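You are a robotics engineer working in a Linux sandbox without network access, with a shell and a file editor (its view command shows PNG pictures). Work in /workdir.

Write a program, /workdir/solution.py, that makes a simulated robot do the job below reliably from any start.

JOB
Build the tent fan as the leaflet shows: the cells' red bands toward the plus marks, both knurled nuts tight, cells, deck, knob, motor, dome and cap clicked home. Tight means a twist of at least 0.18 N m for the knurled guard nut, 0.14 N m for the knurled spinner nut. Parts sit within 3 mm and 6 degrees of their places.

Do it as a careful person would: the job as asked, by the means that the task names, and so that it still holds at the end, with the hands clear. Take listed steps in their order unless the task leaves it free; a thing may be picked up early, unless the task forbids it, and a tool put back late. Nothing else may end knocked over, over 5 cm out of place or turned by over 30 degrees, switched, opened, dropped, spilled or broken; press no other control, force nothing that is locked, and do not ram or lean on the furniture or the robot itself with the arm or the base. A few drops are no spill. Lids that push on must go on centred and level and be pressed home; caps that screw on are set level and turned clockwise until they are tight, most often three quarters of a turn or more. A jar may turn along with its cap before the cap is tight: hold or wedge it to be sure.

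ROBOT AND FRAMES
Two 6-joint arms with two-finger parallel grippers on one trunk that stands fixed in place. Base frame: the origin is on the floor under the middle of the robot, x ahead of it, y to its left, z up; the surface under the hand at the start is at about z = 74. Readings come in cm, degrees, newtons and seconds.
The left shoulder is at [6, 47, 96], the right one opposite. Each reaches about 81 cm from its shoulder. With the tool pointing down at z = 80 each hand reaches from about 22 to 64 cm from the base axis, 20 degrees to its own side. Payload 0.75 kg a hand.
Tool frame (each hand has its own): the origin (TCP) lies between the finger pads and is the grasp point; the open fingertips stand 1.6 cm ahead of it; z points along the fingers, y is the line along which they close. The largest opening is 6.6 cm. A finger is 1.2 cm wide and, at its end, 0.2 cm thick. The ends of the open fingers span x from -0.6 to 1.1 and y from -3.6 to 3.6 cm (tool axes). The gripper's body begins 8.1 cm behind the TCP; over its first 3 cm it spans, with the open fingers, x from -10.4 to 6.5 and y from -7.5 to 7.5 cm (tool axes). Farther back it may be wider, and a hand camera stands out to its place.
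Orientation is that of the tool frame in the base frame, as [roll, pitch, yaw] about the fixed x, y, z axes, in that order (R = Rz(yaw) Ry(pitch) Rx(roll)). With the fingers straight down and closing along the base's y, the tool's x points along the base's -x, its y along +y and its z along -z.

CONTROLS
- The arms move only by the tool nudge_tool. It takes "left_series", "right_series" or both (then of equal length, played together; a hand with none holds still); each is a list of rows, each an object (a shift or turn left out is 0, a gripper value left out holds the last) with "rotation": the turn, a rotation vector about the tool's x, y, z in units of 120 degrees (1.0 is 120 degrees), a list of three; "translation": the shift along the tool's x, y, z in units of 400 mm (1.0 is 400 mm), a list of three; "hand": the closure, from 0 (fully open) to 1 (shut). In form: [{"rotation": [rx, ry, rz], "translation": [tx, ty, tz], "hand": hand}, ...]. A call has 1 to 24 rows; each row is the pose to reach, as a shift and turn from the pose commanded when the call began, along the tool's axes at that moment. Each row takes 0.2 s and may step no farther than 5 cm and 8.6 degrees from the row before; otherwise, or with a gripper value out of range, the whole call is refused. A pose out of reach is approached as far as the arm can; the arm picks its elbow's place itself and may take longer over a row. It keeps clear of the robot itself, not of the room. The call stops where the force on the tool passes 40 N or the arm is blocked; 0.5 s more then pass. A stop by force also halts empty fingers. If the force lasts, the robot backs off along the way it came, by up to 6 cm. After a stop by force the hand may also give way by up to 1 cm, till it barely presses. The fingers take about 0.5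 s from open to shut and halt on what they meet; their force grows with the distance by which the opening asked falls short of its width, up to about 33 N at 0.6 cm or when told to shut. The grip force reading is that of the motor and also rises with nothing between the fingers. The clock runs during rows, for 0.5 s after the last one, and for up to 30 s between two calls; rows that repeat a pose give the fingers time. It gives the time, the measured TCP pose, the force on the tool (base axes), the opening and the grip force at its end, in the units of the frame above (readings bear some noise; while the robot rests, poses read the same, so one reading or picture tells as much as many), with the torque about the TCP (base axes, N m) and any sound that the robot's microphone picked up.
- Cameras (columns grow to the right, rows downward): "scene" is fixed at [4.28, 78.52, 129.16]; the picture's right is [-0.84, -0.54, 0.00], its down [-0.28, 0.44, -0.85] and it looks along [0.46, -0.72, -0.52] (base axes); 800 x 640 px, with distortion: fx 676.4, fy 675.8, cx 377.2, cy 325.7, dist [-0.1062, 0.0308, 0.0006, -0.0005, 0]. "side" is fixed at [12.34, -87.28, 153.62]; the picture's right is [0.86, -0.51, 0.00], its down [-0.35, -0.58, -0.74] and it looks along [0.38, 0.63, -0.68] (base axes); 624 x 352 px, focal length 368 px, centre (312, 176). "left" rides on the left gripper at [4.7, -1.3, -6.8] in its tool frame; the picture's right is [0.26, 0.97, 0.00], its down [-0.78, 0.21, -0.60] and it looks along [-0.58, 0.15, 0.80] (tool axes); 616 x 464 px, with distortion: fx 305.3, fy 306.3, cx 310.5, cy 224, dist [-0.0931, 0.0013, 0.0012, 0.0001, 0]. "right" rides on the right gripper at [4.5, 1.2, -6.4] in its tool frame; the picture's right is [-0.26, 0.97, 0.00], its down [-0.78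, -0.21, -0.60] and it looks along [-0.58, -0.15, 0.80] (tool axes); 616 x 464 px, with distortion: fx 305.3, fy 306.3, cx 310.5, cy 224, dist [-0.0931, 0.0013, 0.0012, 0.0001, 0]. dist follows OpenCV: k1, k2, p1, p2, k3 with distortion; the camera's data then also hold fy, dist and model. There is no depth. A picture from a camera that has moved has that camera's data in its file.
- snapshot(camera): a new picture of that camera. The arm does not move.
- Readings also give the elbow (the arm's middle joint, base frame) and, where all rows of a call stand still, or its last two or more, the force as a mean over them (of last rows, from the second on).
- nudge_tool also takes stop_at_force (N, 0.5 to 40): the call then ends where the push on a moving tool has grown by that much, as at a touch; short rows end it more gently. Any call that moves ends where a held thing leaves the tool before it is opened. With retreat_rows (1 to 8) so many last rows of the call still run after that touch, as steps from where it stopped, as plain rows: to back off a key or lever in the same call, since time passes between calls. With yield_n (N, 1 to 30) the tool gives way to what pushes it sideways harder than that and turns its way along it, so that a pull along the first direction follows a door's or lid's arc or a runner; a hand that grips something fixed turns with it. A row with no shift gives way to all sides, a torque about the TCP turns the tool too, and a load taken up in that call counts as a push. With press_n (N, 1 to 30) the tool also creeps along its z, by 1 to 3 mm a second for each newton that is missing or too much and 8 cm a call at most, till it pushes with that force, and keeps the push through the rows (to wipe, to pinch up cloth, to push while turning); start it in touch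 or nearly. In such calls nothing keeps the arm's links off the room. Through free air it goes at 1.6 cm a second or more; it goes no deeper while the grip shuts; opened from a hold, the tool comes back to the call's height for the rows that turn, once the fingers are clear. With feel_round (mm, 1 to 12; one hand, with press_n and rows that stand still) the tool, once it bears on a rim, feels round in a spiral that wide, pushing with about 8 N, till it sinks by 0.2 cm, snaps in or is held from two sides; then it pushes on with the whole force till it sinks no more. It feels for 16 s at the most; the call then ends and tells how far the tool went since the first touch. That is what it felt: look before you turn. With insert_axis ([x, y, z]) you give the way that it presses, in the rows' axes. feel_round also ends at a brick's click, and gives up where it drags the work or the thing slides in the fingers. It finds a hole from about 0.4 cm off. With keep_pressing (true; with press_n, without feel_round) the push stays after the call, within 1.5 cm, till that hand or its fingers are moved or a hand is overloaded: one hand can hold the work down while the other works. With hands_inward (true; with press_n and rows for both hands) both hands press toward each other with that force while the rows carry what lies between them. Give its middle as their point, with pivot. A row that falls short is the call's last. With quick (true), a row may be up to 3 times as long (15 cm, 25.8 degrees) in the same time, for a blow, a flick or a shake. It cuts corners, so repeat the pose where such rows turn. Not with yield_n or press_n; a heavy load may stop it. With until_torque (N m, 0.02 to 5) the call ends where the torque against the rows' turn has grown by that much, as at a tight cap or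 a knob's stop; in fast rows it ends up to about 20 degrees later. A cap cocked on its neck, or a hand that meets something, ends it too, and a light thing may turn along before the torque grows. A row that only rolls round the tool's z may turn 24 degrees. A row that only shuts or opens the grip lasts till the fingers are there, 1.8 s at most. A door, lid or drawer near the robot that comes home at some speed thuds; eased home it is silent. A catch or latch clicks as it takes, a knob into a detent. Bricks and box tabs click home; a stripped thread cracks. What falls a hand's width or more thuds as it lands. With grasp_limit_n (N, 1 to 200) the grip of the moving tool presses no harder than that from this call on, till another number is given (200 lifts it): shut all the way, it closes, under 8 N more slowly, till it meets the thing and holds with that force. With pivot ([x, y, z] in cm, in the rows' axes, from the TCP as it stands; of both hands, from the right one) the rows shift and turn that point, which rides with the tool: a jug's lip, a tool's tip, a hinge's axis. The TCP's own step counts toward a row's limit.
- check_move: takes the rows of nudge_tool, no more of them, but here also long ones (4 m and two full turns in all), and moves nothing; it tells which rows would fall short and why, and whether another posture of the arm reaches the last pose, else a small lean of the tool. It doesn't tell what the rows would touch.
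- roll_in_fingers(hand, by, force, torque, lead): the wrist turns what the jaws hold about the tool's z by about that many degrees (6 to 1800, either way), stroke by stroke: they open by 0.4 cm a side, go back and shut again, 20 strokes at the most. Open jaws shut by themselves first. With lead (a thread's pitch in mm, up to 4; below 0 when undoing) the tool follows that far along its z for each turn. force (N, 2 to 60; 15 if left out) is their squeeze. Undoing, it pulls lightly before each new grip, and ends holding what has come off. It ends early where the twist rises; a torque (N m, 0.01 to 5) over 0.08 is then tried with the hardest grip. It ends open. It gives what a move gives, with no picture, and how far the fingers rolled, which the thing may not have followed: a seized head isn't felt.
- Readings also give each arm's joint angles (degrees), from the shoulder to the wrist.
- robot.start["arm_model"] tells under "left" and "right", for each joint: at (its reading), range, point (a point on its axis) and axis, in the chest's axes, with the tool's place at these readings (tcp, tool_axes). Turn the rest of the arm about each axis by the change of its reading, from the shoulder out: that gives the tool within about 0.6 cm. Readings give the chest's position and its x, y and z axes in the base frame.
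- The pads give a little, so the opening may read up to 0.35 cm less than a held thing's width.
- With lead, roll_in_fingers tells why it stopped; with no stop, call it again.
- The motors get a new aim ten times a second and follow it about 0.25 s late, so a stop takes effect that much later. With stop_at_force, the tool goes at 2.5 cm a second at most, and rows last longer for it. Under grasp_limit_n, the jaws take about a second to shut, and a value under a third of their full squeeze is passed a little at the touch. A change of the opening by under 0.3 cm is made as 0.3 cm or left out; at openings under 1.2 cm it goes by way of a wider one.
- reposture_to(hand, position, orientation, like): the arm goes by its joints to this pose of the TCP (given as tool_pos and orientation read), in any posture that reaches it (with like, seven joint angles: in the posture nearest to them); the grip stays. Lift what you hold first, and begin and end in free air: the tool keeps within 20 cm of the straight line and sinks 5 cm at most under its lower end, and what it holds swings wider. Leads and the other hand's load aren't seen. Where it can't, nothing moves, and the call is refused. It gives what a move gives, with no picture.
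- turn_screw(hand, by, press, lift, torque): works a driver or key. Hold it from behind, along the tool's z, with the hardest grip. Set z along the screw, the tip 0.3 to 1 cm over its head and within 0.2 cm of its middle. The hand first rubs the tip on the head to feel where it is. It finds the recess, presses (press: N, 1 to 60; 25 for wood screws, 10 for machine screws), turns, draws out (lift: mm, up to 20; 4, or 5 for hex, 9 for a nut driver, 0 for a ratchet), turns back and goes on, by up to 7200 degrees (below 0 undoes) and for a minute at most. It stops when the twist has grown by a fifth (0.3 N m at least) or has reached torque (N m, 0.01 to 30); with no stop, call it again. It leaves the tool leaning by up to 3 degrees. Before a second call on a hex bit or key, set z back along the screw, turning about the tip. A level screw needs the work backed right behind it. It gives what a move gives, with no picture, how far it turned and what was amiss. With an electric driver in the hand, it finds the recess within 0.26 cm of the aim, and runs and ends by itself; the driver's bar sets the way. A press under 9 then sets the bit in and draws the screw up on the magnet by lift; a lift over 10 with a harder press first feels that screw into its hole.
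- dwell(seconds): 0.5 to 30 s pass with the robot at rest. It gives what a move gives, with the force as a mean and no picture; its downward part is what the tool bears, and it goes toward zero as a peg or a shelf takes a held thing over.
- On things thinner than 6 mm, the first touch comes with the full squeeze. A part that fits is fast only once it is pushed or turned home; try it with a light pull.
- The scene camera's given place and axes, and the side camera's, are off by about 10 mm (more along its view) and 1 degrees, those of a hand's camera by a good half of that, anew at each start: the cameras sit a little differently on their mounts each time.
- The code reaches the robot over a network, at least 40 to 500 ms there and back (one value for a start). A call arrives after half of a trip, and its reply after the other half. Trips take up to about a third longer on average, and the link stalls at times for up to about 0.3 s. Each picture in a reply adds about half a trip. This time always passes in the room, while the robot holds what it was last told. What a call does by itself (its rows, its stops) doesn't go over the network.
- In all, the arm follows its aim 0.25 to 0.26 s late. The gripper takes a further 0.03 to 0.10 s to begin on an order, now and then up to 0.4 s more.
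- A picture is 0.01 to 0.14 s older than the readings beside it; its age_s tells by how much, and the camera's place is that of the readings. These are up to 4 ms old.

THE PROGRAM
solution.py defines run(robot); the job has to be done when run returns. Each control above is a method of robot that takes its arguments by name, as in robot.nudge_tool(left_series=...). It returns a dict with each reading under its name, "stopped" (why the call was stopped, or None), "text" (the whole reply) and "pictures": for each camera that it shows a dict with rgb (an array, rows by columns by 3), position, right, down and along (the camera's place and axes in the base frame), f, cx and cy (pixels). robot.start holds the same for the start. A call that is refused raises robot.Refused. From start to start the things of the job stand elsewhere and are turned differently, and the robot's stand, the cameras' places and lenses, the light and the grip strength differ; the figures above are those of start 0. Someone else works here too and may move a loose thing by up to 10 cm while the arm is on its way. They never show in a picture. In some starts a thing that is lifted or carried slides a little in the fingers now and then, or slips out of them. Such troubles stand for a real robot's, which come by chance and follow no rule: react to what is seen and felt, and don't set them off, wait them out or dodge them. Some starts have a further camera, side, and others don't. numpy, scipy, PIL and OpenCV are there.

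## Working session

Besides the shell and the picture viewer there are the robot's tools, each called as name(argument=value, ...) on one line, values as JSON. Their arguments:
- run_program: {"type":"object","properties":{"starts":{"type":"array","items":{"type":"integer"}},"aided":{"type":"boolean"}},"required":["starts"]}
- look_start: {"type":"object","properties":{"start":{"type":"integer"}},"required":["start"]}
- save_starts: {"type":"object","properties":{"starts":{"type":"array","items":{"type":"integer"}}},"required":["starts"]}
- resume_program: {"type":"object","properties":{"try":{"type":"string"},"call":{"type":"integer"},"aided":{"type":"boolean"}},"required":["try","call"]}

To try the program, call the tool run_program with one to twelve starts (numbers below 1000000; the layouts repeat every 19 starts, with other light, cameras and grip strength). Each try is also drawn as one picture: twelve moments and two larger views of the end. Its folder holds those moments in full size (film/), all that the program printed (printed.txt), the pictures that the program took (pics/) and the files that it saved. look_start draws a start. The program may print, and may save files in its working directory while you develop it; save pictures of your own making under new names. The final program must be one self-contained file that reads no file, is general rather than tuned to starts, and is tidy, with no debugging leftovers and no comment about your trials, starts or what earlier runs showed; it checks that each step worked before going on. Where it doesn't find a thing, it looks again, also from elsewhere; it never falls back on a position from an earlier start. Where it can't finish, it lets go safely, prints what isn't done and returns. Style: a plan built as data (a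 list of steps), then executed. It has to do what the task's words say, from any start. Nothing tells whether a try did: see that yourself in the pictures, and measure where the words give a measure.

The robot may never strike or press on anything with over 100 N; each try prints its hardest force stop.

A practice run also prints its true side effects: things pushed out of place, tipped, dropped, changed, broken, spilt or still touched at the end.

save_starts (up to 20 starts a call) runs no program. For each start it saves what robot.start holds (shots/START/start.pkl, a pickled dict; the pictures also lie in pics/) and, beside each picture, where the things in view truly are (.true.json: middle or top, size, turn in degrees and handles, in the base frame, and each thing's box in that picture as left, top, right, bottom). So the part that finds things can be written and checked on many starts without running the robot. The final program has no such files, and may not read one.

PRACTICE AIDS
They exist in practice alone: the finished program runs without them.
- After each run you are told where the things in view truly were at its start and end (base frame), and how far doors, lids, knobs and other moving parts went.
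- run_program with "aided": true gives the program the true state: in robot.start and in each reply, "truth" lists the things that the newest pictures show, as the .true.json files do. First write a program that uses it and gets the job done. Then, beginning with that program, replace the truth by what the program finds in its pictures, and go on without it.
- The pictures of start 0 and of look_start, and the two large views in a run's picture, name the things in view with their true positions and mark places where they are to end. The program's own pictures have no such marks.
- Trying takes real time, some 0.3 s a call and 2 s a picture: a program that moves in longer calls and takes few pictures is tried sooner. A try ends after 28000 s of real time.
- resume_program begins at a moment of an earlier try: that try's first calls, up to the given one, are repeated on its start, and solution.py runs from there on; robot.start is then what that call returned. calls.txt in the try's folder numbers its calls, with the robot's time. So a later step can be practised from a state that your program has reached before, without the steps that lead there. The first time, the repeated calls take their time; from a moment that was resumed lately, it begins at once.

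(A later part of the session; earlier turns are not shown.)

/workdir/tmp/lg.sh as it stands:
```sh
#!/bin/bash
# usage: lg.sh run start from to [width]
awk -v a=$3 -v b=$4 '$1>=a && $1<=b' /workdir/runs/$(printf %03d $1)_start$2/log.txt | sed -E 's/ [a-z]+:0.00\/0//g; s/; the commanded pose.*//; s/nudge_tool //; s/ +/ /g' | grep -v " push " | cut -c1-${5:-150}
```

run_program(starts=[41,44,47,50,52,55,56,58,46,53,59,51], aided=true)

```text
start 41: the program ran to its end; ended at 1827 s after 1203 calls; force stops 0; side effects: none; picture: runs/049_start41/film.png
truly, at the start (base frame, cm): tent fan base middle [53.6, 2.8, 75.5], turned 50.0 degrees; speed board middle [37.1, 15.2, 75.6], turned 115.0 degrees; lamp sleeve middle [42.9, 40.5, 75.4], turned -114.0 degrees; rear guard bowl middle [57.1, 44.2, 75.9], turned 93.0 degrees; propeller middle [52.3, -16.3, 75.2], turned -1.0 degrees; red-banded cell middle [37.4, 25.0, 74.9], turned 36.0 degrees; red-banded cell middle [32.2, 45.4, 74.9], turned -30.0 degrees; red-banded cell middle [38.9, 0.0, 74.9], turned -92.0 degrees; red-banded cell middle [30.9, 33.6, 74.9], turned 163.0 degrees; motor deck middle [52.1, 22.0, 74.9], turned -107.0 degrees; speed knob middle [29.1, -23.3, 74.7], turned 96.0 degrees; fan motor middle [38.6, 56.5, 75.6], turned -135.0 degrees; knurled guard nut middle [37.1, -10.4, 74.6], turned 103.0 degrees; knurled spinner nut middle [38.7, -42.6, 74.8], turned 155.0 degrees; domed guard middle [53.4, -41.5, 76.1], turned -127.0 degrees; hub cap middle [35.9, -34.0, 74.7], turned -9.0 degrees
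truly, at the end (base frame, cm): tent fan base middle [44.2, 55.2, 75.5], turned 132.0 degrees; speed board middle [46.6, 58.9, 76.8], turned 131.0 degrees; lamp sleeve middle [44.1, 55.1, 78.8], turned -94.0 degrees; rear guard bowl middle [44.1, 55.2, 82.3], turned 112.0 degrees; propeller middle [44.0, 55.1, 83.5], turned 131.0 degrees; red-banded cell middle [43.7, 52.9, 75.5], turned 132.0 degrees; red-banded cell middle [45.5, 50.8, 75.5], turned 132.0 degrees; red-banded cell middle [41.8, 54.9, 75.5], turned 132.0 degrees; red-banded cell middle [39.9, 57.0, 75.5], turned 131.0 degrees; motor deck middle [44.2, 55.2, 77.5], turned 131.0 degrees; speed knob middle [44.7, 61.2, 78.2], turned 146.0 degrees; fan motor middle [44.2, 55.2, 81.5], turned 40.0 degrees; knurled guard nut middle [44.2, 55.2, 81.3], turned 170.0 degrees; knurled spinner nut middle [44.2, 55.2, 85.5], turned -87.0 degrees; domed guard middle [44.1, 55.2, 85.8], turned -9.0 degrees; hub cap middle [44.1, 55.2, 88.0], turned 94.0 degrees
fit the propeller: the left arm was stopped: stopped in row 7 (left hand): the held thing left the tool; the commanded pose is now the measured one
tighten the spinner nut: the fingers slid off the spinner
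The fan is built.

start 44: the program ran to its end; ended at 1667 s after 1110 calls; force stops 0; side effects: none; picture: runs/049_start44/film.png
truly, at the start (base frame, cm): tent fan base middle [50.8, -4.3, 75.5], turned -176.0 degrees; speed board middle [35.4, -20.1, 75.6], turned -80.0 degrees; lamp sleeve middle [35.4, 47.8, 75.4], turned 108.0 degrees; rear guard bowl middle [55.7, 40.3, 75.9], turned -147.0 degrees; propeller middle [50.4, -19.5, 75.2], turned 179.0 degrees; red-banded cell middle [40.4, 5.4, 74.9], turned 176.0 degrees; red-banded cell middle [36.8, 35.3, 74.9], turned -18.0 degrees; red-banded cell middle [39.1, -3.7, 74.9], turned -30.0 degrees; red-banded cell middle [35.0, 11.5, 74.9], turned -153.0 degrees; motor deck middle [52.1, 16.7, 74.9], turned 150.0 degrees; speed knob middle [37.0, -36.5, 74.7], turned -23.0 degrees; fan motor middle [36.6, 24.7, 75.6], turned 142.0 degrees; knurled guard nut middle [26.6, -45.4, 74.6], turned -90.0 degrees; knurled spinner nut middle [48.9, -29.8, 74.8], turned -158.0 degrees; domed guard middle [60.8, -48.9, 76.1], turned 50.0 degrees; hub cap middle [36.7, -45.2, 74.7], turned 107.0 degrees
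truly, at the end (base frame, cm): tent fan base middle [41.7, -56.7, 75.5], turned 69.0 degrees; speed board middle [46.1, -57.1, 76.8], turned 69.0 degrees; lamp sleeve middle [41.7, -56.7, 78.8], turned -40.0 degrees; rear guard bowl middle [41.7, -56.7, 82.3], turned 122.0 degrees; propeller middle [41.5, -56.7, 83.5], turned 138.0 degrees; red-banded cell middle [41.4, -52.0, 75.5], turned 69.0 degrees; red-banded cell middle [40.4, -54.7, 75.5], turned 70.0 degrees; red-banded cell middle [38.4, -59.9, 75.5], turned 69.0 degrees; red-banded cell middle [39.4, -57.3, 75.6], turned 69.0 degrees; motor deck middle [41.7, -56.7, 77.5], turned 69.0 degrees; speed knob middle [47.2, -54.3, 78.2], turned -116.0 degrees; fan motor middle [41.7, -56.7, 81.5], turned -23.0 degrees; knurled guard nut middle [41.7, -56.7, 81.3], turned -115.0 degrees; knurled spinner nut middle [41.7, -56.7, 85.5], turned 164.0 degrees; domed guard middle [41.7, -56.7, 85.8], turned 39.0 degrees; hub cap middle [41.7, -56.7, 88.0], turned -10.0 degrees
fit the speed board: the board is not where it was
The fan is built.

start 47: the program ran to its end; ended at 1225 s after 651 calls; force stops 0; side effects: none; picture: runs/049_start47/film.png
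truly, at the start (base frame, cm): tent fan base middle [53.9, -0.3, 75.5], turned -167.0 degrees; speed board middle [37.0, 30.9, 75.6], turned 124.0 degrees; lamp sleeve middle [32.5, 40.8, 75.4], turned -96.0 degrees; rear guard bowl middle [52.5, 40.1, 75.9], turned -162.0 degrees; propeller middle [55.0, -17.5, 75.2], turned 97.0 degrees; red-banded cell middle [31.6, -4.9, 74.9], turned 159.0 degrees; red-banded cell middle [38.2, 13.8, 74.9], turned -87.0 degrees; red-banded cell middle [36.1, 5.8, 74.9], turned 78.0 degrees; red-banded cell middle [39.9, -14.6, 74.9], turned 6.0 degrees; motor deck middle [53.2, 16.9, 74.9], turned -93.0 degrees; speed knob middle [31.8, -31.0, 74.7], turned -155.0 degrees; fan motor middle [67.9, 13.5, 75.6], turned 28.0 degrees; knurled guard nut middle [39.4, -26.2, 74.6], turned 50.0 degrees; knurled spinner nut middle [52.8, -31.5, 74.8], turned -74.0 degrees; domed guard middle [59.3, -49.3, 76.1], turned 122.0 degrees; hub cap middle [43.2, -48.9, 74.7], turned -4.0 degrees
truly, at the end (base frame, cm): tent fan base middle [49.8, -30.4, 76.7], turned 117.0 degrees; speed board middle [37.0, 30.9, 75.6], turned 124.0 degrees; lamp sleeve middle [32.5, 40.8, 75.4], turned -96.0 degrees; rear guard bowl middle [52.5, 40.1, 75.9], turned -162.0 degrees; propeller middle [55.6, -34.4, 75.2], turned 47.0 degrees; red-banded cell middle [46.2, -27.6, 75.8], turned 117.0 degrees; red-banded cell middle [38.2, 13.8, 74.9], turned -87.0 degrees; red-banded cell middle [36.1, 5.8, 74.9], turned 78.0 degrees; red-banded cell middle [50.0, -34.9, 77.5], turned 117.0 degrees; motor deck middle [53.2, 16.9, 74.9], turned -93.0 degrees; speed knob middle [31.8, -31.0, 74.7], turned -155.0 degrees; fan motor middle [67.9, 13.5, 75.6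], turned 28.0 degrees; knurled guard nut middle [39.8, -17.6, 74.6], turned -65.0 degrees; knurled spinner nut middle [48.1, -35.8, 74.8], turned -109.0 degrees; domed guard middle [59.3, -48.6, 76.1], turned 129.0 degrees; hub cap middle [44.1, -35.7, 74.7], turned -110.0 degrees
fit cell 4: the cell does not sit in its place
fit cell 4: the base does not show
fit cell 4: the cell does not get within reach
recover: the base does not show
fit cell 4: found no propeller
fit cell 4: found no propeller
Not done: fit cell 4; fit cell 2; fit cell 3; fit the speed board; fit the deck; fit the knob; fit the motor; fit the sleeve; fit the guard bowl; fit the guard nut; tighten the guard nut; fit the propeller; fit the spinner nut; tighten the spinner nut; fit the dome; fit the cap; press everything home

start 50: the program ran to its end; ended at 258 s after 131 calls; force stops 0; side effects: none; picture: runs/049_start50/film.png
truly, at the start (base frame, cm): tent fan base middle [41.9, -2.1, 75.5], turned -8.0 degrees; speed board middle [27.5, 18.7, 75.6], turned 25.0 degrees; lamp sleeve middle [31.7, 44.8, 75.4], turned -116.0 degrees; rear guard bowl middle [63.4, 43.5, 75.9], turned 95.0 degrees; propeller middle [44.6, -26.0, 75.2], turned 155.0 degrees; red-banded cell middle [27.5, 32.4, 74.9], turned -159.0 degrees; red-banded cell middle [30.6, 9.3, 74.9], turned -69.0 degrees; red-banded cell middle [41.1, 24.7, 74.9], turned -31.0 degrees; red-banded cell middle [38.9, 10.3, 74.9], turned 61.0 degrees; motor deck middle [55.8, 14.1, 74.9], turned 1.0 degrees; speed knob middle [52.3, 2.4, 74.7], turned 171.0 degrees; fan motor middle [53.6, 27.2, 75.6], turned -31.0 degrees; knurled guard nut middle [56.5, -6.5, 74.6], turned 51.0 degrees; knurled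 spinner nut middle [32.5, -28.1, 74.8], turned -92.0 degrees; domed guard middle [45.7, -47.0, 76.1], turned 147.0 degrees; hub cap middle [60.3, -18.8, 74.7], turned -172.0 degrees
truly, at the end (base frame, cm): tent fan base middle [41.2, -1.9, 75.5], turned -11.0 degrees; speed board middle [27.5, 18.7, 75.6], turned 25.0 degrees; lamp sleeve middle [31.7, 44.8, 75.4], turned -116.0 degrees; rear guard bowl middle [63.4, 43.5, 75.9], turned 95.0 degrees; propeller middle [44.6, -26.0, 75.2], turned 155.0 degrees; red-banded cell middle [27.5, 32.4, 74.9], turned -159.0 degrees; red-banded cell middle [30.6, 9.3, 74.9], turned -69.0 degrees; red-banded cell middle [41.1, 24.7, 74.9], turned -31.0 degrees; red-banded cell middle [38.9, 10.3, 74.9], turned 61.0 degrees; motor deck middle [55.8, 14.1, 74.9], turned 1.0 degrees; speed knob middle [52.3, 2.4, 74.7], turned 171.0 degrees; fan motor middle [53.6, 27.2, 75.6], turned -31.0 degrees; knurled guard nut middle [56.5, -6.5, 74.6], turned 51.0 degrees; knurled spinner nut middle [32.5, -28.1, 74.8], turned -92.0 degrees; domed guard middle [45.7, -47.0, 76.1], turned 147.0 degrees; hub cap middle [60.3, -18.8, 74.7], turned -172.0 degrees
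bring the base there: the fingers missed the base
bring the base there: the fingers missed the base
bring the base there: the fingers missed the base
bring the base there: the fingers missed the base
bring the base there: the fingers missed the base
Not done: bring the base there; fit cell 1; fit cell 4; fit cell 2; fit cell 3; fit the speed board; fit the deck; fit the knob; fit the motor; fit the sleeve; fit the guard bowl; fit the guard nut; tighten the guard nut; fit the propeller; fit the spinner nut; tighten the spinner nut; fit the dome; fit the cap; press everything home

start 52: the program ran to its end; ended at 1037 s after 551 calls; force stops 0; side effects: none; picture: runs/049_start52/film.png
truly, at the start (base frame, cm): tent fan base middle [48.2, 6.4, 75.5], turned -62.0 degrees; speed board middle [36.0, -15.5, 75.6], turned -141.0 degrees; lamp sleeve middle [41.6, 38.3, 75.4], turned 11.0 degrees; rear guard bowl middle [60.7, 46.7, 75.9], turned 102.0 degrees; propeller middle [49.0, -11.5, 75.2], turned -9.0 degrees; red-banded cell middle [31.0, 45.1, 74.9], turned -20.0 degrees; red-banded cell middle [34.5, 34.4, 74.9], turned -177.0 degrees; red-banded cell middle [29.5, -4.6, 74.9], turned -175.0 degrees; red-banded cell middle [28.6, 15.7, 74.9], turned 153.0 degrees; motor deck middle [47.5, 25.0, 74.9], turned -7.0 degrees; speed knob middle [35.7, -6.5, 74.7], turned 42.0 degrees; fan motor middle [40.5, 49.6, 75.6], turned -101.0 degrees; knurled guard nut middle [30.1, 7.8, 74.6], turned -32.0 degrees; knurled spinner nut middle [27.1, -11.6, 74.8], turned -43.0 degrees; domed guard middle [45.8, -39.3, 76.1], turned -107.0 degrees; hub cap middle [32.0, -27.0, 74.7], turned 80.0 degrees
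truly, at the end (base frame, cm): tent fan base middle [45.8, 58.0, 75.5], turned 17.0 degrees; speed board middle [48.2, 54.2, 76.8], turned 17.0 degrees; lamp sleeve middle [41.6, 38.3, 75.4], turned 11.0 degrees; rear guard bowl middle [61.7, 45.9, 75.9], turned 107.0 degrees; propeller middle [49.0, -11.5, 75.2], turned -9.0 degrees; red-banded cell middle [41.2, 58.6, 75.5], turned 17.0 degrees; red-banded cell middle [49.2, 61.1, 75.6], turned 17.0 degrees; red-banded cell middle [46.6, 60.3, 75.5], turned 17.0 degrees; red-banded cell middle [43.9, 59.4, 75.5], turned 17.0 degrees; motor deck middle [45.8, 58.0, 77.5], turned 17.0 degrees; speed knob middle [35.7, -6.5, 74.7], turned 42.0 degrees; fan motor middle [52.0, 37.8, 78.2], turned -72.0 degrees; knurled guard nut middle [30.1, 7.8, 74.6], turned -32.0 degrees; knurled spinner nut middle [27.1, -11.6, 74.8], turned -43.0 degrees; domed guard middle [45.8, -39.3, 76.1], turned -107.0 degrees; hub cap middle [32.0, -27.0, 74.7], turned 80.0 degrees
fit the deck: the deck does not sit in its place
recover: found no base
recover: found no base
recover: found no base
Not done: fit the deck; fit the knob; fit the motor; fit the sleeve; fit the guard bowl; fit the guard nut; tighten the guard nut; fit the propeller; fit the spinner nut; tighten the spinner nut; fit the dome; fit the cap; press everything home

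start 55: the program ran to its end; ended at 1752 s after 1161 calls; force stops 0; side effects: none; picture: runs/049_start55/film.png
truly, at the start (base frame, cm): tent fan base middle [46.0, -15.9, 75.5], turned -94.0 degrees; speed board middle [29.7, -21.0, 75.6], turned -173.0 degrees; lamp sleeve middle [39.3, 4.2, 75.4], turned 102.0 degrees; rear guard bowl middle [58.1, 21.3, 75.9], turned -175.0 degrees; propeller middle [52.3, -37.5, 75.2], turned -157.0 degrees; red-banded cell middle [28.9, 8.2, 74.9], turned -18.0 degrees; red-banded cell middle [30.7, -6.1, 74.9], turned 70.0 degrees; red-banded cell middle [34.3, 16.0, 74.9], turned 124.0 degrees; red-banded cell middle [32.0, 34.0, 74.9], turned 85.0 degrees; motor deck middle [53.0, 2.8, 74.9], turned 115.0 degrees; speed knob middle [37.6, -6.1, 74.7], turned 175.0 degrees; fan motor middle [50.0, 39.7, 75.6], turned -36.0 degrees; knurled guard nut middle [38.3, -35.3, 74.6], turned 93.0 degrees; knurled spinner nut middle [27.6, -37.5, 74.8], turned 4.0 degrees; domed guard middle [63.8, -60.1, 76.1], turned -118.0 degrees; hub cap middle [48.5, -50.7, 74.7], turned 105.0 degrees
truly, at the end (base frame, cm): tent fan base middle [39.8, -67.8, 75.5], turned -124.0 degrees; speed board middle [35.6, -66.4, 76.8], turned -122.0 degrees; lamp sleeve middle [39.9, -67.8, 78.8], turned -2.0 degrees; rear guard bowl middle [39.9, -67.7, 82.3], turned 35.0 degrees; propeller middle [39.8, -67.9, 83.5], turned 161.0 degrees; red-banded cell middle [39.1, -72.3, 75.5], turned -124.0 degrees; red-banded cell middle [43.7, -65.4, 75.6], turned -124.0 degrees; red-banded cell middle [42.2, -67.7, 75.5], turned -123.0 degrees; red-banded cell middle [40.6, -70.0, 75.5], turned -123.0 degrees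; motor deck middle [39.8, -67.8, 77.5], turned -124.0 degrees; speed knob middle [34.0, -69.0, 78.2], turned 92.0 degrees; fan motor middle [39.8, -67.8, 81.5], turned -36.0 degrees; knurled guard nut middle [39.8, -67.8, 81.3], turned 37.0 degrees; knurled spinner nut middle [39.8, -67.8, 85.5], turned -59.0 degrees; domed guard middle [39.9, -67.7, 85.8], turned -145.0 degrees; hub cap middle [39.9, -67.7, 88.0], turned 78.0 degrees
The fan is built.

start 56: the program ran to its end; ended at 1345 s after 974 calls; force stops 3, the hardest at 47 N; side effects: none; picture: runs/049_start56/film.png
truly, at the start (base frame, cm): tent fan base middle [49.5, -9.0, 75.5], turned -90.0 degrees; speed board middle [36.8, -11.0, 75.6], turned -56.0 degrees; lamp sleeve middle [37.1, 8.0, 75.4], turned -5.0 degrees; rear guard bowl middle [54.3, 36.6, 75.9], turned -128.0 degrees; propeller middle [55.6, -26.1, 75.2], turned 162.0 degrees; red-banded cell middle [47.7, 21.2, 74.9], turned -91.0 degrees; red-banded cell middle [66.1, 20.8, 74.9], turned 137.0 degrees; red-banded cell middle [39.5, 22.3, 74.9], turned -179.0 degrees; red-banded cell middle [32.9, -21.7, 74.9], turned -15.0 degrees; motor deck middle [58.0, 7.8, 74.9], turned -103.0 degrees; speed knob middle [61.6, -12.6, 74.7], turned -71.0 degrees; fan motor middle [33.7, 44.5, 75.6], turned -131.0 degrees; knurled guard nut middle [32.1, -43.4, 74.6], turned -128.0 degrees; knurled spinner nut middle [41.0, -37.9, 74.8], turned 15.0 degrees; domed guard middle [67.8, -54.6, 76.1], turned 148.0 degrees; hub cap middle [44.6, -49.5, 74.7], turned -108.0 degrees
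truly, at the end (base frame, cm): tent fan base middle [44.1, -63.3, 75.5], turned -135.0 degrees; speed board middle [40.2, -61.1, 76.8], turned -134.0 degrees; lamp sleeve middle [44.1, -63.4, 78.8], turned -100.0 degrees; rear guard bowl middle [52.8, -42.3, 78.7], turned 93.0 degrees; propeller middle [53.3, -42.4, 79.9], turned 137.0 degrees; red-banded cell middle [42.4, -67.6, 75.5], turned -135.0 degrees; red-banded cell middle [44.4, -65.6, 75.5], turned -135.0 degrees; red-banded cell middle [46.4, -63.7, 75.5], turned -135.0 degrees; red-banded cell middle [48.4, -61.7, 75.5], turned -135.0 degrees; motor deck middle [44.1, -63.3, 77.5], turned -136.0 degrees; speed knob middle [38.1, -63.3, 78.2], turned -107.0 degrees; fan motor middle [52.4, -42.3, 78.2], turned 92.0 degrees; knurled guard nut middle [52.3, -42.3, 77.9], turned -112.0 degrees; knurled spinner nut middle [41.0, -37.9, 74.8], turned 15.0 degrees; domed guard middle [67.8, -54.6, 76.1], turned 148.0 degrees; hub cap middle [44.6, -49.5, 74.7], turned -108.0 degrees
fit the propeller: the base does not show
recover: the right arm was stopped: stopped in row 7 (right hand): the force on the tool passed its limit at 47 N (the readings are from after the stop); the commanded pose is now the measured one
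recover: the right arm was stopped: stopped in row 7 (right hand): the force on the tool passed its limit at 40 N (the readings are from after the stop); the commanded pose is now the measured one
recover: the right arm was stopped: stopped in row 7 (right hand): the force on the tool passed its limit at 40 N (the readings are from after the stop); the commanded pose is now the measured one
Not done: fit the propeller; fit the spinner nut; tighten the spinner nut; fit the dome; fit the cap; press everything home

start 58: the program ran to its end; ended at 1612 s after 1187 calls; force stops 0; side effects: none; picture: runs/049_start58/film.png
truly, at the start (base frame, cm): tent fan base middle [53.0, -16.1, 75.5], turned 84.0 degrees; speed board middle [40.2, -9.1, 75.6], turned 90.0 degrees; lamp sleeve middle [41.5, 15.6, 75.4], turned 112.0 degrees; rear guard bowl middle [63.9, 32.6, 75.9], turned 29.0 degrees; propeller middle [55.1, -32.8, 75.2], turned -173.0 degrees; red-banded cell middle [33.6, 19.9, 74.9], turned -21.0 degrees; red-banded cell middle [37.9, -23.0, 74.9], turned 139.0 degrees; red-banded cell middle [63.6, -3.9, 74.9], turned 26.0 degrees; red-banded cell middle [54.8, 15.1, 74.9], turned 175.0 degrees; motor deck middle [50.8, 0.3, 74.9], turned -177.0 degrees; speed knob middle [42.2, -42.1, 74.7], turned 145.0 degrees; fan motor middle [36.4, 6.8, 75.6], turned 6.0 degrees; knurled guard nut middle [31.0, -39.2, 74.6], turned -141.0 degrees; knurled spinner nut middle [36.3, -56.5, 74.8], turned -81.0 degrees; domed guard middle [60.4, -57.2, 76.1], turned -56.0 degrees; hub cap middle [32.5, -49.1, 74.7], turned 170.0 degrees
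truly, at the end (base frame, cm): tent fan base middle [42.5, -66.8, 75.5], turned 45.0 degrees; speed board middle [46.5, -69.0, 76.8], turned 43.0 degrees; lamp sleeve middle [42.6, -66.8, 78.8], turned 4.0 degrees; rear guard bowl middle [42.5, -66.7, 82.3], turned -76.0 degrees; propeller middle [42.4, -66.7, 83.5], turned 87.0 degrees; red-banded cell middle [42.2, -64.4, 75.5], turned 45.0 degrees; red-banded cell middle [38.2, -68.4, 75.5], turned 45.0 degrees; red-banded cell middle [44.2, -62.5, 75.5], turned 45.0 degrees; red-banded cell middle [40.2, -66.4, 75.5], turned 45.0 degrees; motor deck middle [42.5, -66.8, 77.5], turned 45.0 degrees; speed knob middle [48.6, -66.9, 78.2], turned 48.0 degrees; fan motor middle [42.6, -66.8, 81.5], turned 133.0 degrees; knurled guard nut middle [42.6, -66.8, 81.3], turned 171.0 degrees; knurled spinner nut middle [42.6, -66.8, 85.5], turned 148.0 degrees; domed guard middle [42.5, -66.7, 85.8], turned -63.0 degrees; hub cap middle [42.5, -66.7, 88.0], turned 153.0 degrees
The fan is built.

start 46: the program ran to its end; ended at 1612 s after 1181 calls; force stops 0; side effects: none; picture: runs/049_start46/film.png
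truly, at the start (base frame, cm): tent fan base middle [48.5, 0.5, 75.5], turned -174.0 degrees; speed board middle [31.5, 2.6, 75.6], turned 114.0 degrees; lamp sleeve middle [34.2, 35.2, 75.4], turned 64.0 degrees; rear guard bowl middle [53.3, 44.7, 75.9], turned -96.0 degrees; propeller middle [47.9, -16.6, 75.2], turned -177.0 degrees; red-banded cell middle [46.9, 27.3, 74.9], turned 11.0 degrees; red-banded cell middle [40.8, 13.4, 74.9], turned 43.0 degrees; red-banded cell middle [35.3, -7.3, 74.9], turned -31.0 degrees; red-banded cell middle [29.1, 24.8, 74.9], turned -3.0 degrees; motor deck middle [60.5, 19.9, 74.9], turned 157.0 degrees; speed knob middle [30.7, 12.4, 74.7], turned 41.0 degrees; fan motor middle [36.3, 20.8, 75.6], turned -1.0 degrees; knurled guard nut middle [35.1, -17.8, 74.6], turned -50.0 degrees; knurled spinner nut middle [61.4, -11.8, 74.8], turned 124.0 degrees; domed guard middle [61.2, -38.3, 76.1], turned 156.0 degrees; hub cap middle [46.1, -29.4, 74.7], turned 127.0 degrees
truly, at the end (base frame, cm): tent fan base middle [47.5, 42.8, 75.5], turned -111.0 degrees; speed board middle [43.0, 43.3, 76.8], turned -112.0 degrees; lamp sleeve middle [47.6, 42.8, 78.8], turned 88.0 degrees; rear guard bowl middle [47.5, 42.8, 82.3], turned -112.0 degrees; propeller middle [47.7, 42.6, 83.5], turned -113.0 degrees; red-banded cell middle [50.8, 46.0, 75.5], turned -111.0 degrees; red-banded cell middle [49.8, 43.4, 75.5], turned -111.0 degrees; red-banded cell middle [48.8, 40.8, 75.5], turned -111.0 degrees; red-banded cell middle [47.8, 38.2, 75.5], turned -111.0 degrees; motor deck middle [47.5, 42.8, 77.5], turned -111.0 degrees; speed knob middle [41.9, 40.5, 78.2], turned 83.0 degrees; fan motor middle [47.5, 42.8, 81.6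], turned 67.0 degrees; knurled guard nut middle [47.5, 42.8, 81.3], turned 20.0 degrees; knurled spinner nut middle [47.5, 42.8, 85.6], turned -158.0 degrees; domed guard middle [47.5, 42.8, 85.8], turned -96.0 degrees; hub cap middle [47.5, 42.8, 88.0], turned -151.0 degrees
The fan is built.

start 53: the program ran to its end; ended at 1812 s after 1050 calls; force stops 0; side effects: none; picture: runs/049_start53/film.png
truly, at the start (base frame, cm): tent fan base middle [42.5, -4.9, 75.5], turned -92.0 degrees; speed board middle [28.9, -13.2, 75.6], turned -25.0 degrees; lamp sleeve middle [41.2, 35.6, 75.4], turned -152.0 degrees; rear guard bowl middle [58.3, 39.7, 75.9], turned -73.0 degrees; propeller middle [48.4, -21.2, 75.2], turned -14.0 degrees; red-banded cell middle [39.6, 20.7, 74.9], turned -73.0 degrees; red-banded cell middle [56.1, 2.5, 74.9], turned -140.0 degrees; red-banded cell middle [45.8, 5.7, 74.9], turned -71.0 degrees; red-banded cell middle [29.2, 30.6, 74.9], turned 117.0 degrees; motor deck middle [52.4, 17.2, 74.9], turned -169.0 degrees; speed knob middle [31.2, -29.7, 74.7], turned 70.0 degrees; fan motor middle [37.8, 46.9, 75.6], turned 143.0 degrees; knurled guard nut middle [28.4, -22.9, 74.6], turned 172.0 degrees; knurled spinner nut middle [36.4, -49.0, 74.8], turned -78.0 degrees; domed guard middle [55.9, -41.4, 76.1], turned -96.0 degrees; hub cap middle [27.7, -42.0, 74.7], turned -119.0 degrees
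truly, at the end (base frame, cm): tent fan base middle [42.7, 49.5, 75.5], turned -74.0 degrees; speed board middle [39.0, 47.1, 76.8], turned -72.0 degrees; lamp sleeve middle [42.8, 49.4, 78.8], turned -133.0 degrees; rear guard bowl middle [42.7, 49.5, 82.3], turned -54.0 degrees; propeller middle [42.6, 49.5, 84.0], turned 74.0 degrees; red-banded cell middle [45.7, 45.9, 75.6], turned -74.0 degrees; red-banded cell middle [44.9, 48.6, 75.5], turned -74.0 degrees; red-banded cell middle [44.2, 51.3, 75.6], turned -74.0 degrees; red-banded cell middle [43.4, 54.0, 75.6], turned -75.0 degrees; motor deck middle [42.7, 49.5, 77.5], turned -73.0 degrees; speed knob middle [39.9, 44.2, 78.2], turned 153.0 degrees; fan motor middle [42.7, 49.5, 81.5], turned 19.0 degrees; knurled guard nut middle [42.7, 49.5, 81.3], turned -117.0 degrees; knurled spinner nut middle [36.4, -49.0, 74.8], turned -78.0 degrees; domed guard middle [55.9, -41.4, 76.1], turned -96.0 degrees; hub cap middle [27.7, -42.0, 74.7], turned -119.0 degrees
fit the propeller: the propeller does not sit in its place
fit the propeller: found no propeller
recover: found no base, no propeller
recover: found no base, no propeller
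recover: found no base, no propeller
Not done: fit the propeller; fit the spinner nut; tighten the spinner nut; fit the dome; fit the cap; press everything home

start 59: the program ran to its end; ended at 1823 s after 1124 calls; force stops 4, the hardest at 64 N; side effects: none; picture: runs/049_start59/film.png
truly, at the start (base frame, cm): tent fan base middle [59.5, -8.6, 75.5], turned 153.0 degrees; speed board middle [42.4, -42.2, 75.6], turned -38.0 degrees; lamp sleeve middle [42.9, -9.4, 75.4], turned -3.0 degrees; rear guard bowl middle [51.4, 32.0, 75.9], turned -175.0 degrees; propeller middle [56.0, -26.8, 75.2], turned 175.0 degrees; red-banded cell middle [66.4, 13.7, 74.9], turned -125.0 degrees; red-banded cell middle [33.0, 31.8, 74.9], turned 80.0 degrees; red-banded cell middle [40.4, 11.3, 74.9], turned -168.0 degrees; red-banded cell middle [43.5, -17.0, 74.9], turned -91.0 degrees; motor deck middle [51.5, 10.5, 74.9], turned -90.0 degrees; speed knob middle [31.9, 14.3, 74.7], turned -84.0 degrees; fan motor middle [33.8, 1.5, 75.6], turned -82.0 degrees; knurled guard nut middle [33.7, -7.1, 74.6], turned 171.0 degrees; knurled spinner nut middle [46.0, -25.4, 74.8], turned 89.0 degrees; domed guard middle [61.2, -50.6, 76.1], turned -10.0 degrees; hub cap middle [38.7, -54.4, 74.7], turned 31.0 degrees
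truly, at the end (base frame, cm): tent fan base middle [37.1, -50.5, 76.3], turned 28.0 degrees; lamp sleeve middle [36.9, -50.0, 79.6], turned -59.0 degrees; rear guard bowl middle [36.6, -49.7, 83.0], turned -27.0 degrees; propeller middle [40.4, -47.0, 85.4], turned 155.0 degrees; red-banded cell middle [35.0, -49.5, 76.1], turned 39.0 degrees; red-banded cell middle [37.5, -48.2, 76.1], turned 29.0 degrees; red-banded cell middle [39.9, -46.9, 76.1], turned 33.0 degrees; red-banded cell middle [32.5, -50.9, 76.1], turned 31.0 degrees; motor deck middle [37.0, -50.3, 78.3], turned 29.0 degrees; speed knob middle [42.7, -51.8, 79.6], turned 151.0 degrees; fan motor middle [36.7, -49.8, 82.3], turned -63.0 degrees; knurled guard nut middle [36.7, -49.8, 82.1], turned 103.0 degrees; knurled spinner nut middle [46.0, -25.4, 74.8], turned 89.0 degrees; domed guard middle [61.2, -50.6, 76.1], turned -10.0 degrees; hub cap middle [38.2, -54.5, 74.9], turned 14.0 degrees
fit cell 2: the left arm was stopped: it fell short
tighten the guard nut: the nut does not get tight
fit the propeller: the propeller does not sit in its place
fit the propeller: the base does not show
recover: the right arm was stopped: stopped in row 13 (right hand): the force on the tool passed its limit at 55 N (the readings are from after the stop); the commanded pose is now the measured one
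recover: the right arm was stopped: stopped in row 10 (right hand): the force on the tool passed its limit at 64 N (the readings are from after the stop); the commanded pose is now the measured one
recover: the right arm was stopped: stopped in row 6 (right hand): the force on the tool passed its limit at 46 N (the readings are from after the stop); the commanded pose is now the measured one
Not done: fit the propeller; fit the spinner nut; tighten the spinner nut; fit the dome; fit the cap; press everything home

start 51: the program ran to its end; ended at 1725 s after 1220 calls; force stops 0; side effects: none; picture: runs/049_start51/film.png
truly, at the start (base frame, cm): tent fan base middle [54.4, -6.0, 75.5], turned 177.0 degrees; speed board middle [37.3, -5.7, 75.6], turned 114.0 degrees; lamp sleeve middle [46.7, 31.3, 75.4], turned 134.0 degrees; rear guard bowl middle [62.8, 29.4, 75.9], turned -70.0 degrees; propeller middle [54.0, -30.2, 75.2], turned 159.0 degrees; red-banded cell middle [59.2, 9.4, 74.9], turned 30.0 degrees; red-banded cell middle [35.4, 19.4, 74.9], turned -6.0 degrees; red-banded cell middle [33.0, 30.2, 74.9], turned 3.0 degrees; red-banded cell middle [42.0, -15.1, 74.9], turned 141.0 degrees; motor deck middle [47.3, 11.4, 74.9], turned -88.0 degrees; speed knob middle [39.4, -23.2, 74.7], turned 17.0 degrees; fan motor middle [32.9, 39.8, 75.6], turned 95.0 degrees; knurled guard nut middle [32.9, -26.0, 74.6], turned 81.0 degrees; knurled spinner nut middle [40.8, -44.8, 74.8], turned 80.0 degrees; domed guard middle [64.4, -51.2, 76.1], turned -46.0 degrees; hub cap middle [47.8, -47.1, 74.7], turned -27.0 degrees
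truly, at the end (base frame, cm): tent fan base middle [49.3, 43.9, 75.5], turned -48.0 degrees; speed board middle [47.0, 40.1, 76.8], turned -48.0 degrees; lamp sleeve middle [49.4, 43.9, 78.8], turned -168.0 degrees; rear guard bowl middle [49.2, 43.9, 82.3], turned -51.0 degrees; propeller middle [49.4, 43.8, 83.5], turned -122.0 degrees; red-banded cell middle [49.8, 46.2, 75.5], turned -49.0 degrees; red-banded cell middle [53.6, 42.1, 75.5], turned -48.0 degrees; red-banded cell middle [47.9, 48.3, 75.5], turned -48.0 degrees; red-banded cell middle [51.7, 44.1, 75.5], turned -48.0 degrees; motor deck middle [49.3, 43.9, 77.5], turned -48.0 degrees; speed knob middle [49.0, 37.9, 78.2], turned 90.0 degrees; fan motor middle [49.3, 43.9, 81.5], turned -49.0 degrees; knurled guard nut middle [49.3, 43.9, 81.3], turned 153.0 degrees; knurled spinner nut middle [49.3, 43.9, 85.5], turned -174.0 degrees; domed guard middle [49.2, 43.9, 85.8], turned 74.0 degrees; hub cap middle [49.2, 43.9, 88.0], turned 90.0 degrees
The fan is built.
```

```bash
cd /workdir; cat > tmp/lq.sh <<'E'
#!/bin/bash
/workdir/tmp/lg.sh $1 $2 $3 $4 ${5:-130} | grep -v -E "shut|land|descend|roll (2|4|-300) " | sed -E 's/fin:[0-9.]+\/[0-9]+ //' | grep -v -E "see . *$"
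E
chmod +x tmp/lq.sh; for s in 56 53 59; do echo "--- $s"; a=$(grep "===== 15" runs/049_start$s/log.txt | awk '{print $1}'); tmp/lq.sh 49 $s $a $((a+170)) | grep -E "TROUBLE|sink|line_up|press|##|peek|pick" ; done; ls runs/049_start56 | head -5
```

```text
--- 56
 893 pick propeller right at [ 55.37 -26. 75.15] tilt 0 q [24. 52. 64. -2. 64. -9.]
 914 line_up True off [-0.01 0.1 3.78] tilt 0.4 F 1.4 w 2.92 open 0
 923 sink False off [0. 0.2 2.26] tilt 0.6 F 14.4 w 2.9 open 0
 933 line_up True off [-0.06 -0.04 3.81] tilt 0.3 F 1.3 w 2.9 open 0
 944 ## heard: pop
 948 sink False off [-0.15 0.45 0.39] tilt 1.0 F 11.5 w 2.9 open 1
 952 peek 
 958 TROUBLE fit the propeller the base does not show
 962 ## stopped in row 7 (right hand): the force on the tool passed its limit at 47 N (the readings are from after the stop); the 
 962 TROUBLE recover the right arm was stopped: stopped in row 7 (right hand): the force on the tool passed its limit at 47 N (the
 966 ## stopped in row 7 (right hand): the force on the tool passed its limit at 40 N (the readings are from after the stop); the 
 966 TROUBLE recover the right arm was stopped: stopped in row 7 (right hand): the force on the tool passed its limit at 40 N (the
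 970 ## stopped in row 7 (right hand): the force on the tool passed its limit at 40 N (the readings are from after the stop); the 
 970 TROUBLE recover the right arm was stopped: stopped in row 7 (right hand): the force on the tool passed its limit at 40 N (the
 971 ## stopped in row 2 (right hand): the force on the tool changed by as much as was asked
--- 53
 759 pick propeller right at [ 48.07 -21.39 75.16] tilt 0 q [33. 42. 83. -4. 52. 2.]
 784 pick propeller left at [34.06 1.97 75.22] tilt 0 q [57. 50. 66. 1. 64. 1.]
 806 line_up True off [-0.03 -0.1 3.73] tilt 0.3 F 2.7 w 2.8 open 0
 820 sink True off [-0. 0.03 0.58] tilt 0.6 F 10.1 w 2.8 open 0
 821 press None off [-0. 0.02 0.53] tilt 0.6 F 11.4 w 2.8 open 0
 825 TROUBLE fit the propeller the propeller does not sit in its place
 884 TROUBLE fit the propeller found no propeller
--- 59
1035 pick propeller right at [ 56.37 -26.78 75.15] tilt 0 q [ 22. 54. 61. -1. 65. -15.]
1056 line_up True off [0.06 0.02 3.75] tilt 0.1 F 2.8 w 2.77 open 0
1072 sink True off [ 0.16 -0.17 0.7 ] tilt 0.9 F 15.1 w 2.77 open 0
1073 press None off [ 0.16 -0.16 0.71] tilt 1.0 F 11.3 w 2.77 open 0
1077 TROUBLE fit the propeller the propeller does not sit in its place
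1089 pick propeller right at [ 45.82 -64.24 84.23] tilt 2 q [-22. 25. 96. -3. 60. 7.]
1103 peek 
1109 TROUBLE fit the propeller the base does not show
1112 ## stopped in row 13 (right hand): the force on the tool passed its limit at 55 N (the readings are from after the stop); the
1112 TROUBLE recover the right arm was stopped: stopped in row 13 (right hand): the force on the tool passed its limit at 55 N (th
1116 ## stopped in row 10 (right hand): the force on the tool passed its limit at 64 N (the readings are from after the stop); the
1116 TROUBLE recover the right arm was stopped: stopped in row 10 (right hand): the force on the tool passed its limit at 64 N (th
1120 ## stopped in row 6 (right hand): the force on the tool passed its limit at 46 N (the readings are from after the stop); the 
1120 TROUBLE recover the right arm was stopped: stopped in row 6 (right hand): the force on the tool passed its limit at 46 N (the
1121 ## stopped in row 3 (right hand): the force on the tool changed by as much as was asked
calls.txt
detail.txt
film
film.png
log.txt
```

```bash
cd /workdir && for d in runs/045_start* runs/049_start*; do echo -n "${d: -11} "; awk "/===== 15 /,/===== 16 /" $d/log.txt | grep -E "sink" | sed -E 's/ +/ /g; s/ open [0-9]//; s/ w [0-9.]+//; s/^ ?[0-9]+ //; s/ off//; s/sink //; s/tilt /t/' | tr '\n' ';' ; echo; done
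```

```text
045_start19 True [-0.06 -0.05 0.05] t0.5 F 13.1;
045_start23 True [-0.08 -0.03 0.04] t0.4 F 7.2;
045_start24 True [-0.02 -0.01 0.02] t0.3 F 11.0;
045_start26 True [ 0.06 -0.21 0.02] t0.2 F 6.9;
045_start27 True [-0.02 0.12 0.02] t0.2 F 12.1;
045_start29 False [-0.02 0.42 0.07] t0.8 F 10.7;True [0.01 0.29 0.03] t0.7 F 9.1;
045_start30 True [ 0.07 -0.02 -0.05] t0.3 F 15.6;
045_start32 False [-0.27 -0.34 0.51] t1.2 F 1.2;True [0.1 0.03 0.06] t0.2 F 7.2;
045_start34 False [-0.06 -0.17 2.26] t0.6 F 3.6;False [-0.04 -0.22 2.29] t0.5 F 2.3;False [-0.2 -0.22 2.34] t0.5 F 3.1;False [ 0.03 -0.19 2.28] t0.5 F 3.9;False [-0.05 -0.31 2.63] t1.0 F 3.5;True [0.02 0.03 0.06] t0.3 F 9.1;
045_start35 False [ 0.08 -0.1 2.05] t0.7 F 3.4;True [-0.13 -0.05 0.03] t0.1 F 14.7;
045_start39 
045_start40 False [-0.04 0.12 2.36] t1.0 F 3.0;True [ 0.03 -0.06 -0.06] t0.5 F 15.8;
049_start41 True [-0.03 -0.06 0.04] t0.8 F 11.9;
049_start44 True [ 0. -0.13 -0.01] t0.2 F 19.4;
049_start46 True [-0.04 0.02 0.01] t0.6 F 15.4;
049_start47 
049_start50 
049_start51 True [0.02 0.01 0. ] t0.1 F 9.4;
049_start52 
049_start53 True [-0. 0.03 0.58] t0.6 F 10.1;
049_start55 False [ 0.01 -0.05 2.48] t0.1 F 3.6;False [ 0.02 -0.06 2.37] t0.4 F 2.7;False [-0.1 -0.32 1. ] t0.5 F 2.2;True [0.1 0.26 0.03] t0.3 F 11.8;
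049_start56 False [0. 0.2 2.26] t0.6 F 14.4;False [-0.15 0.45 0.39] t1.0 F 11.5;
049_start58 False [0.05 0.04 1.03] t0.5 F 3.0;False [0.04 0.01 2.03] t0.4 F 3.0;True [-0.04 -0.14 -0.06] t0.2 F 15.7;
049_start59 True [ 0.16 -0.17 0.7 ] t0.9 F 15.1;
```

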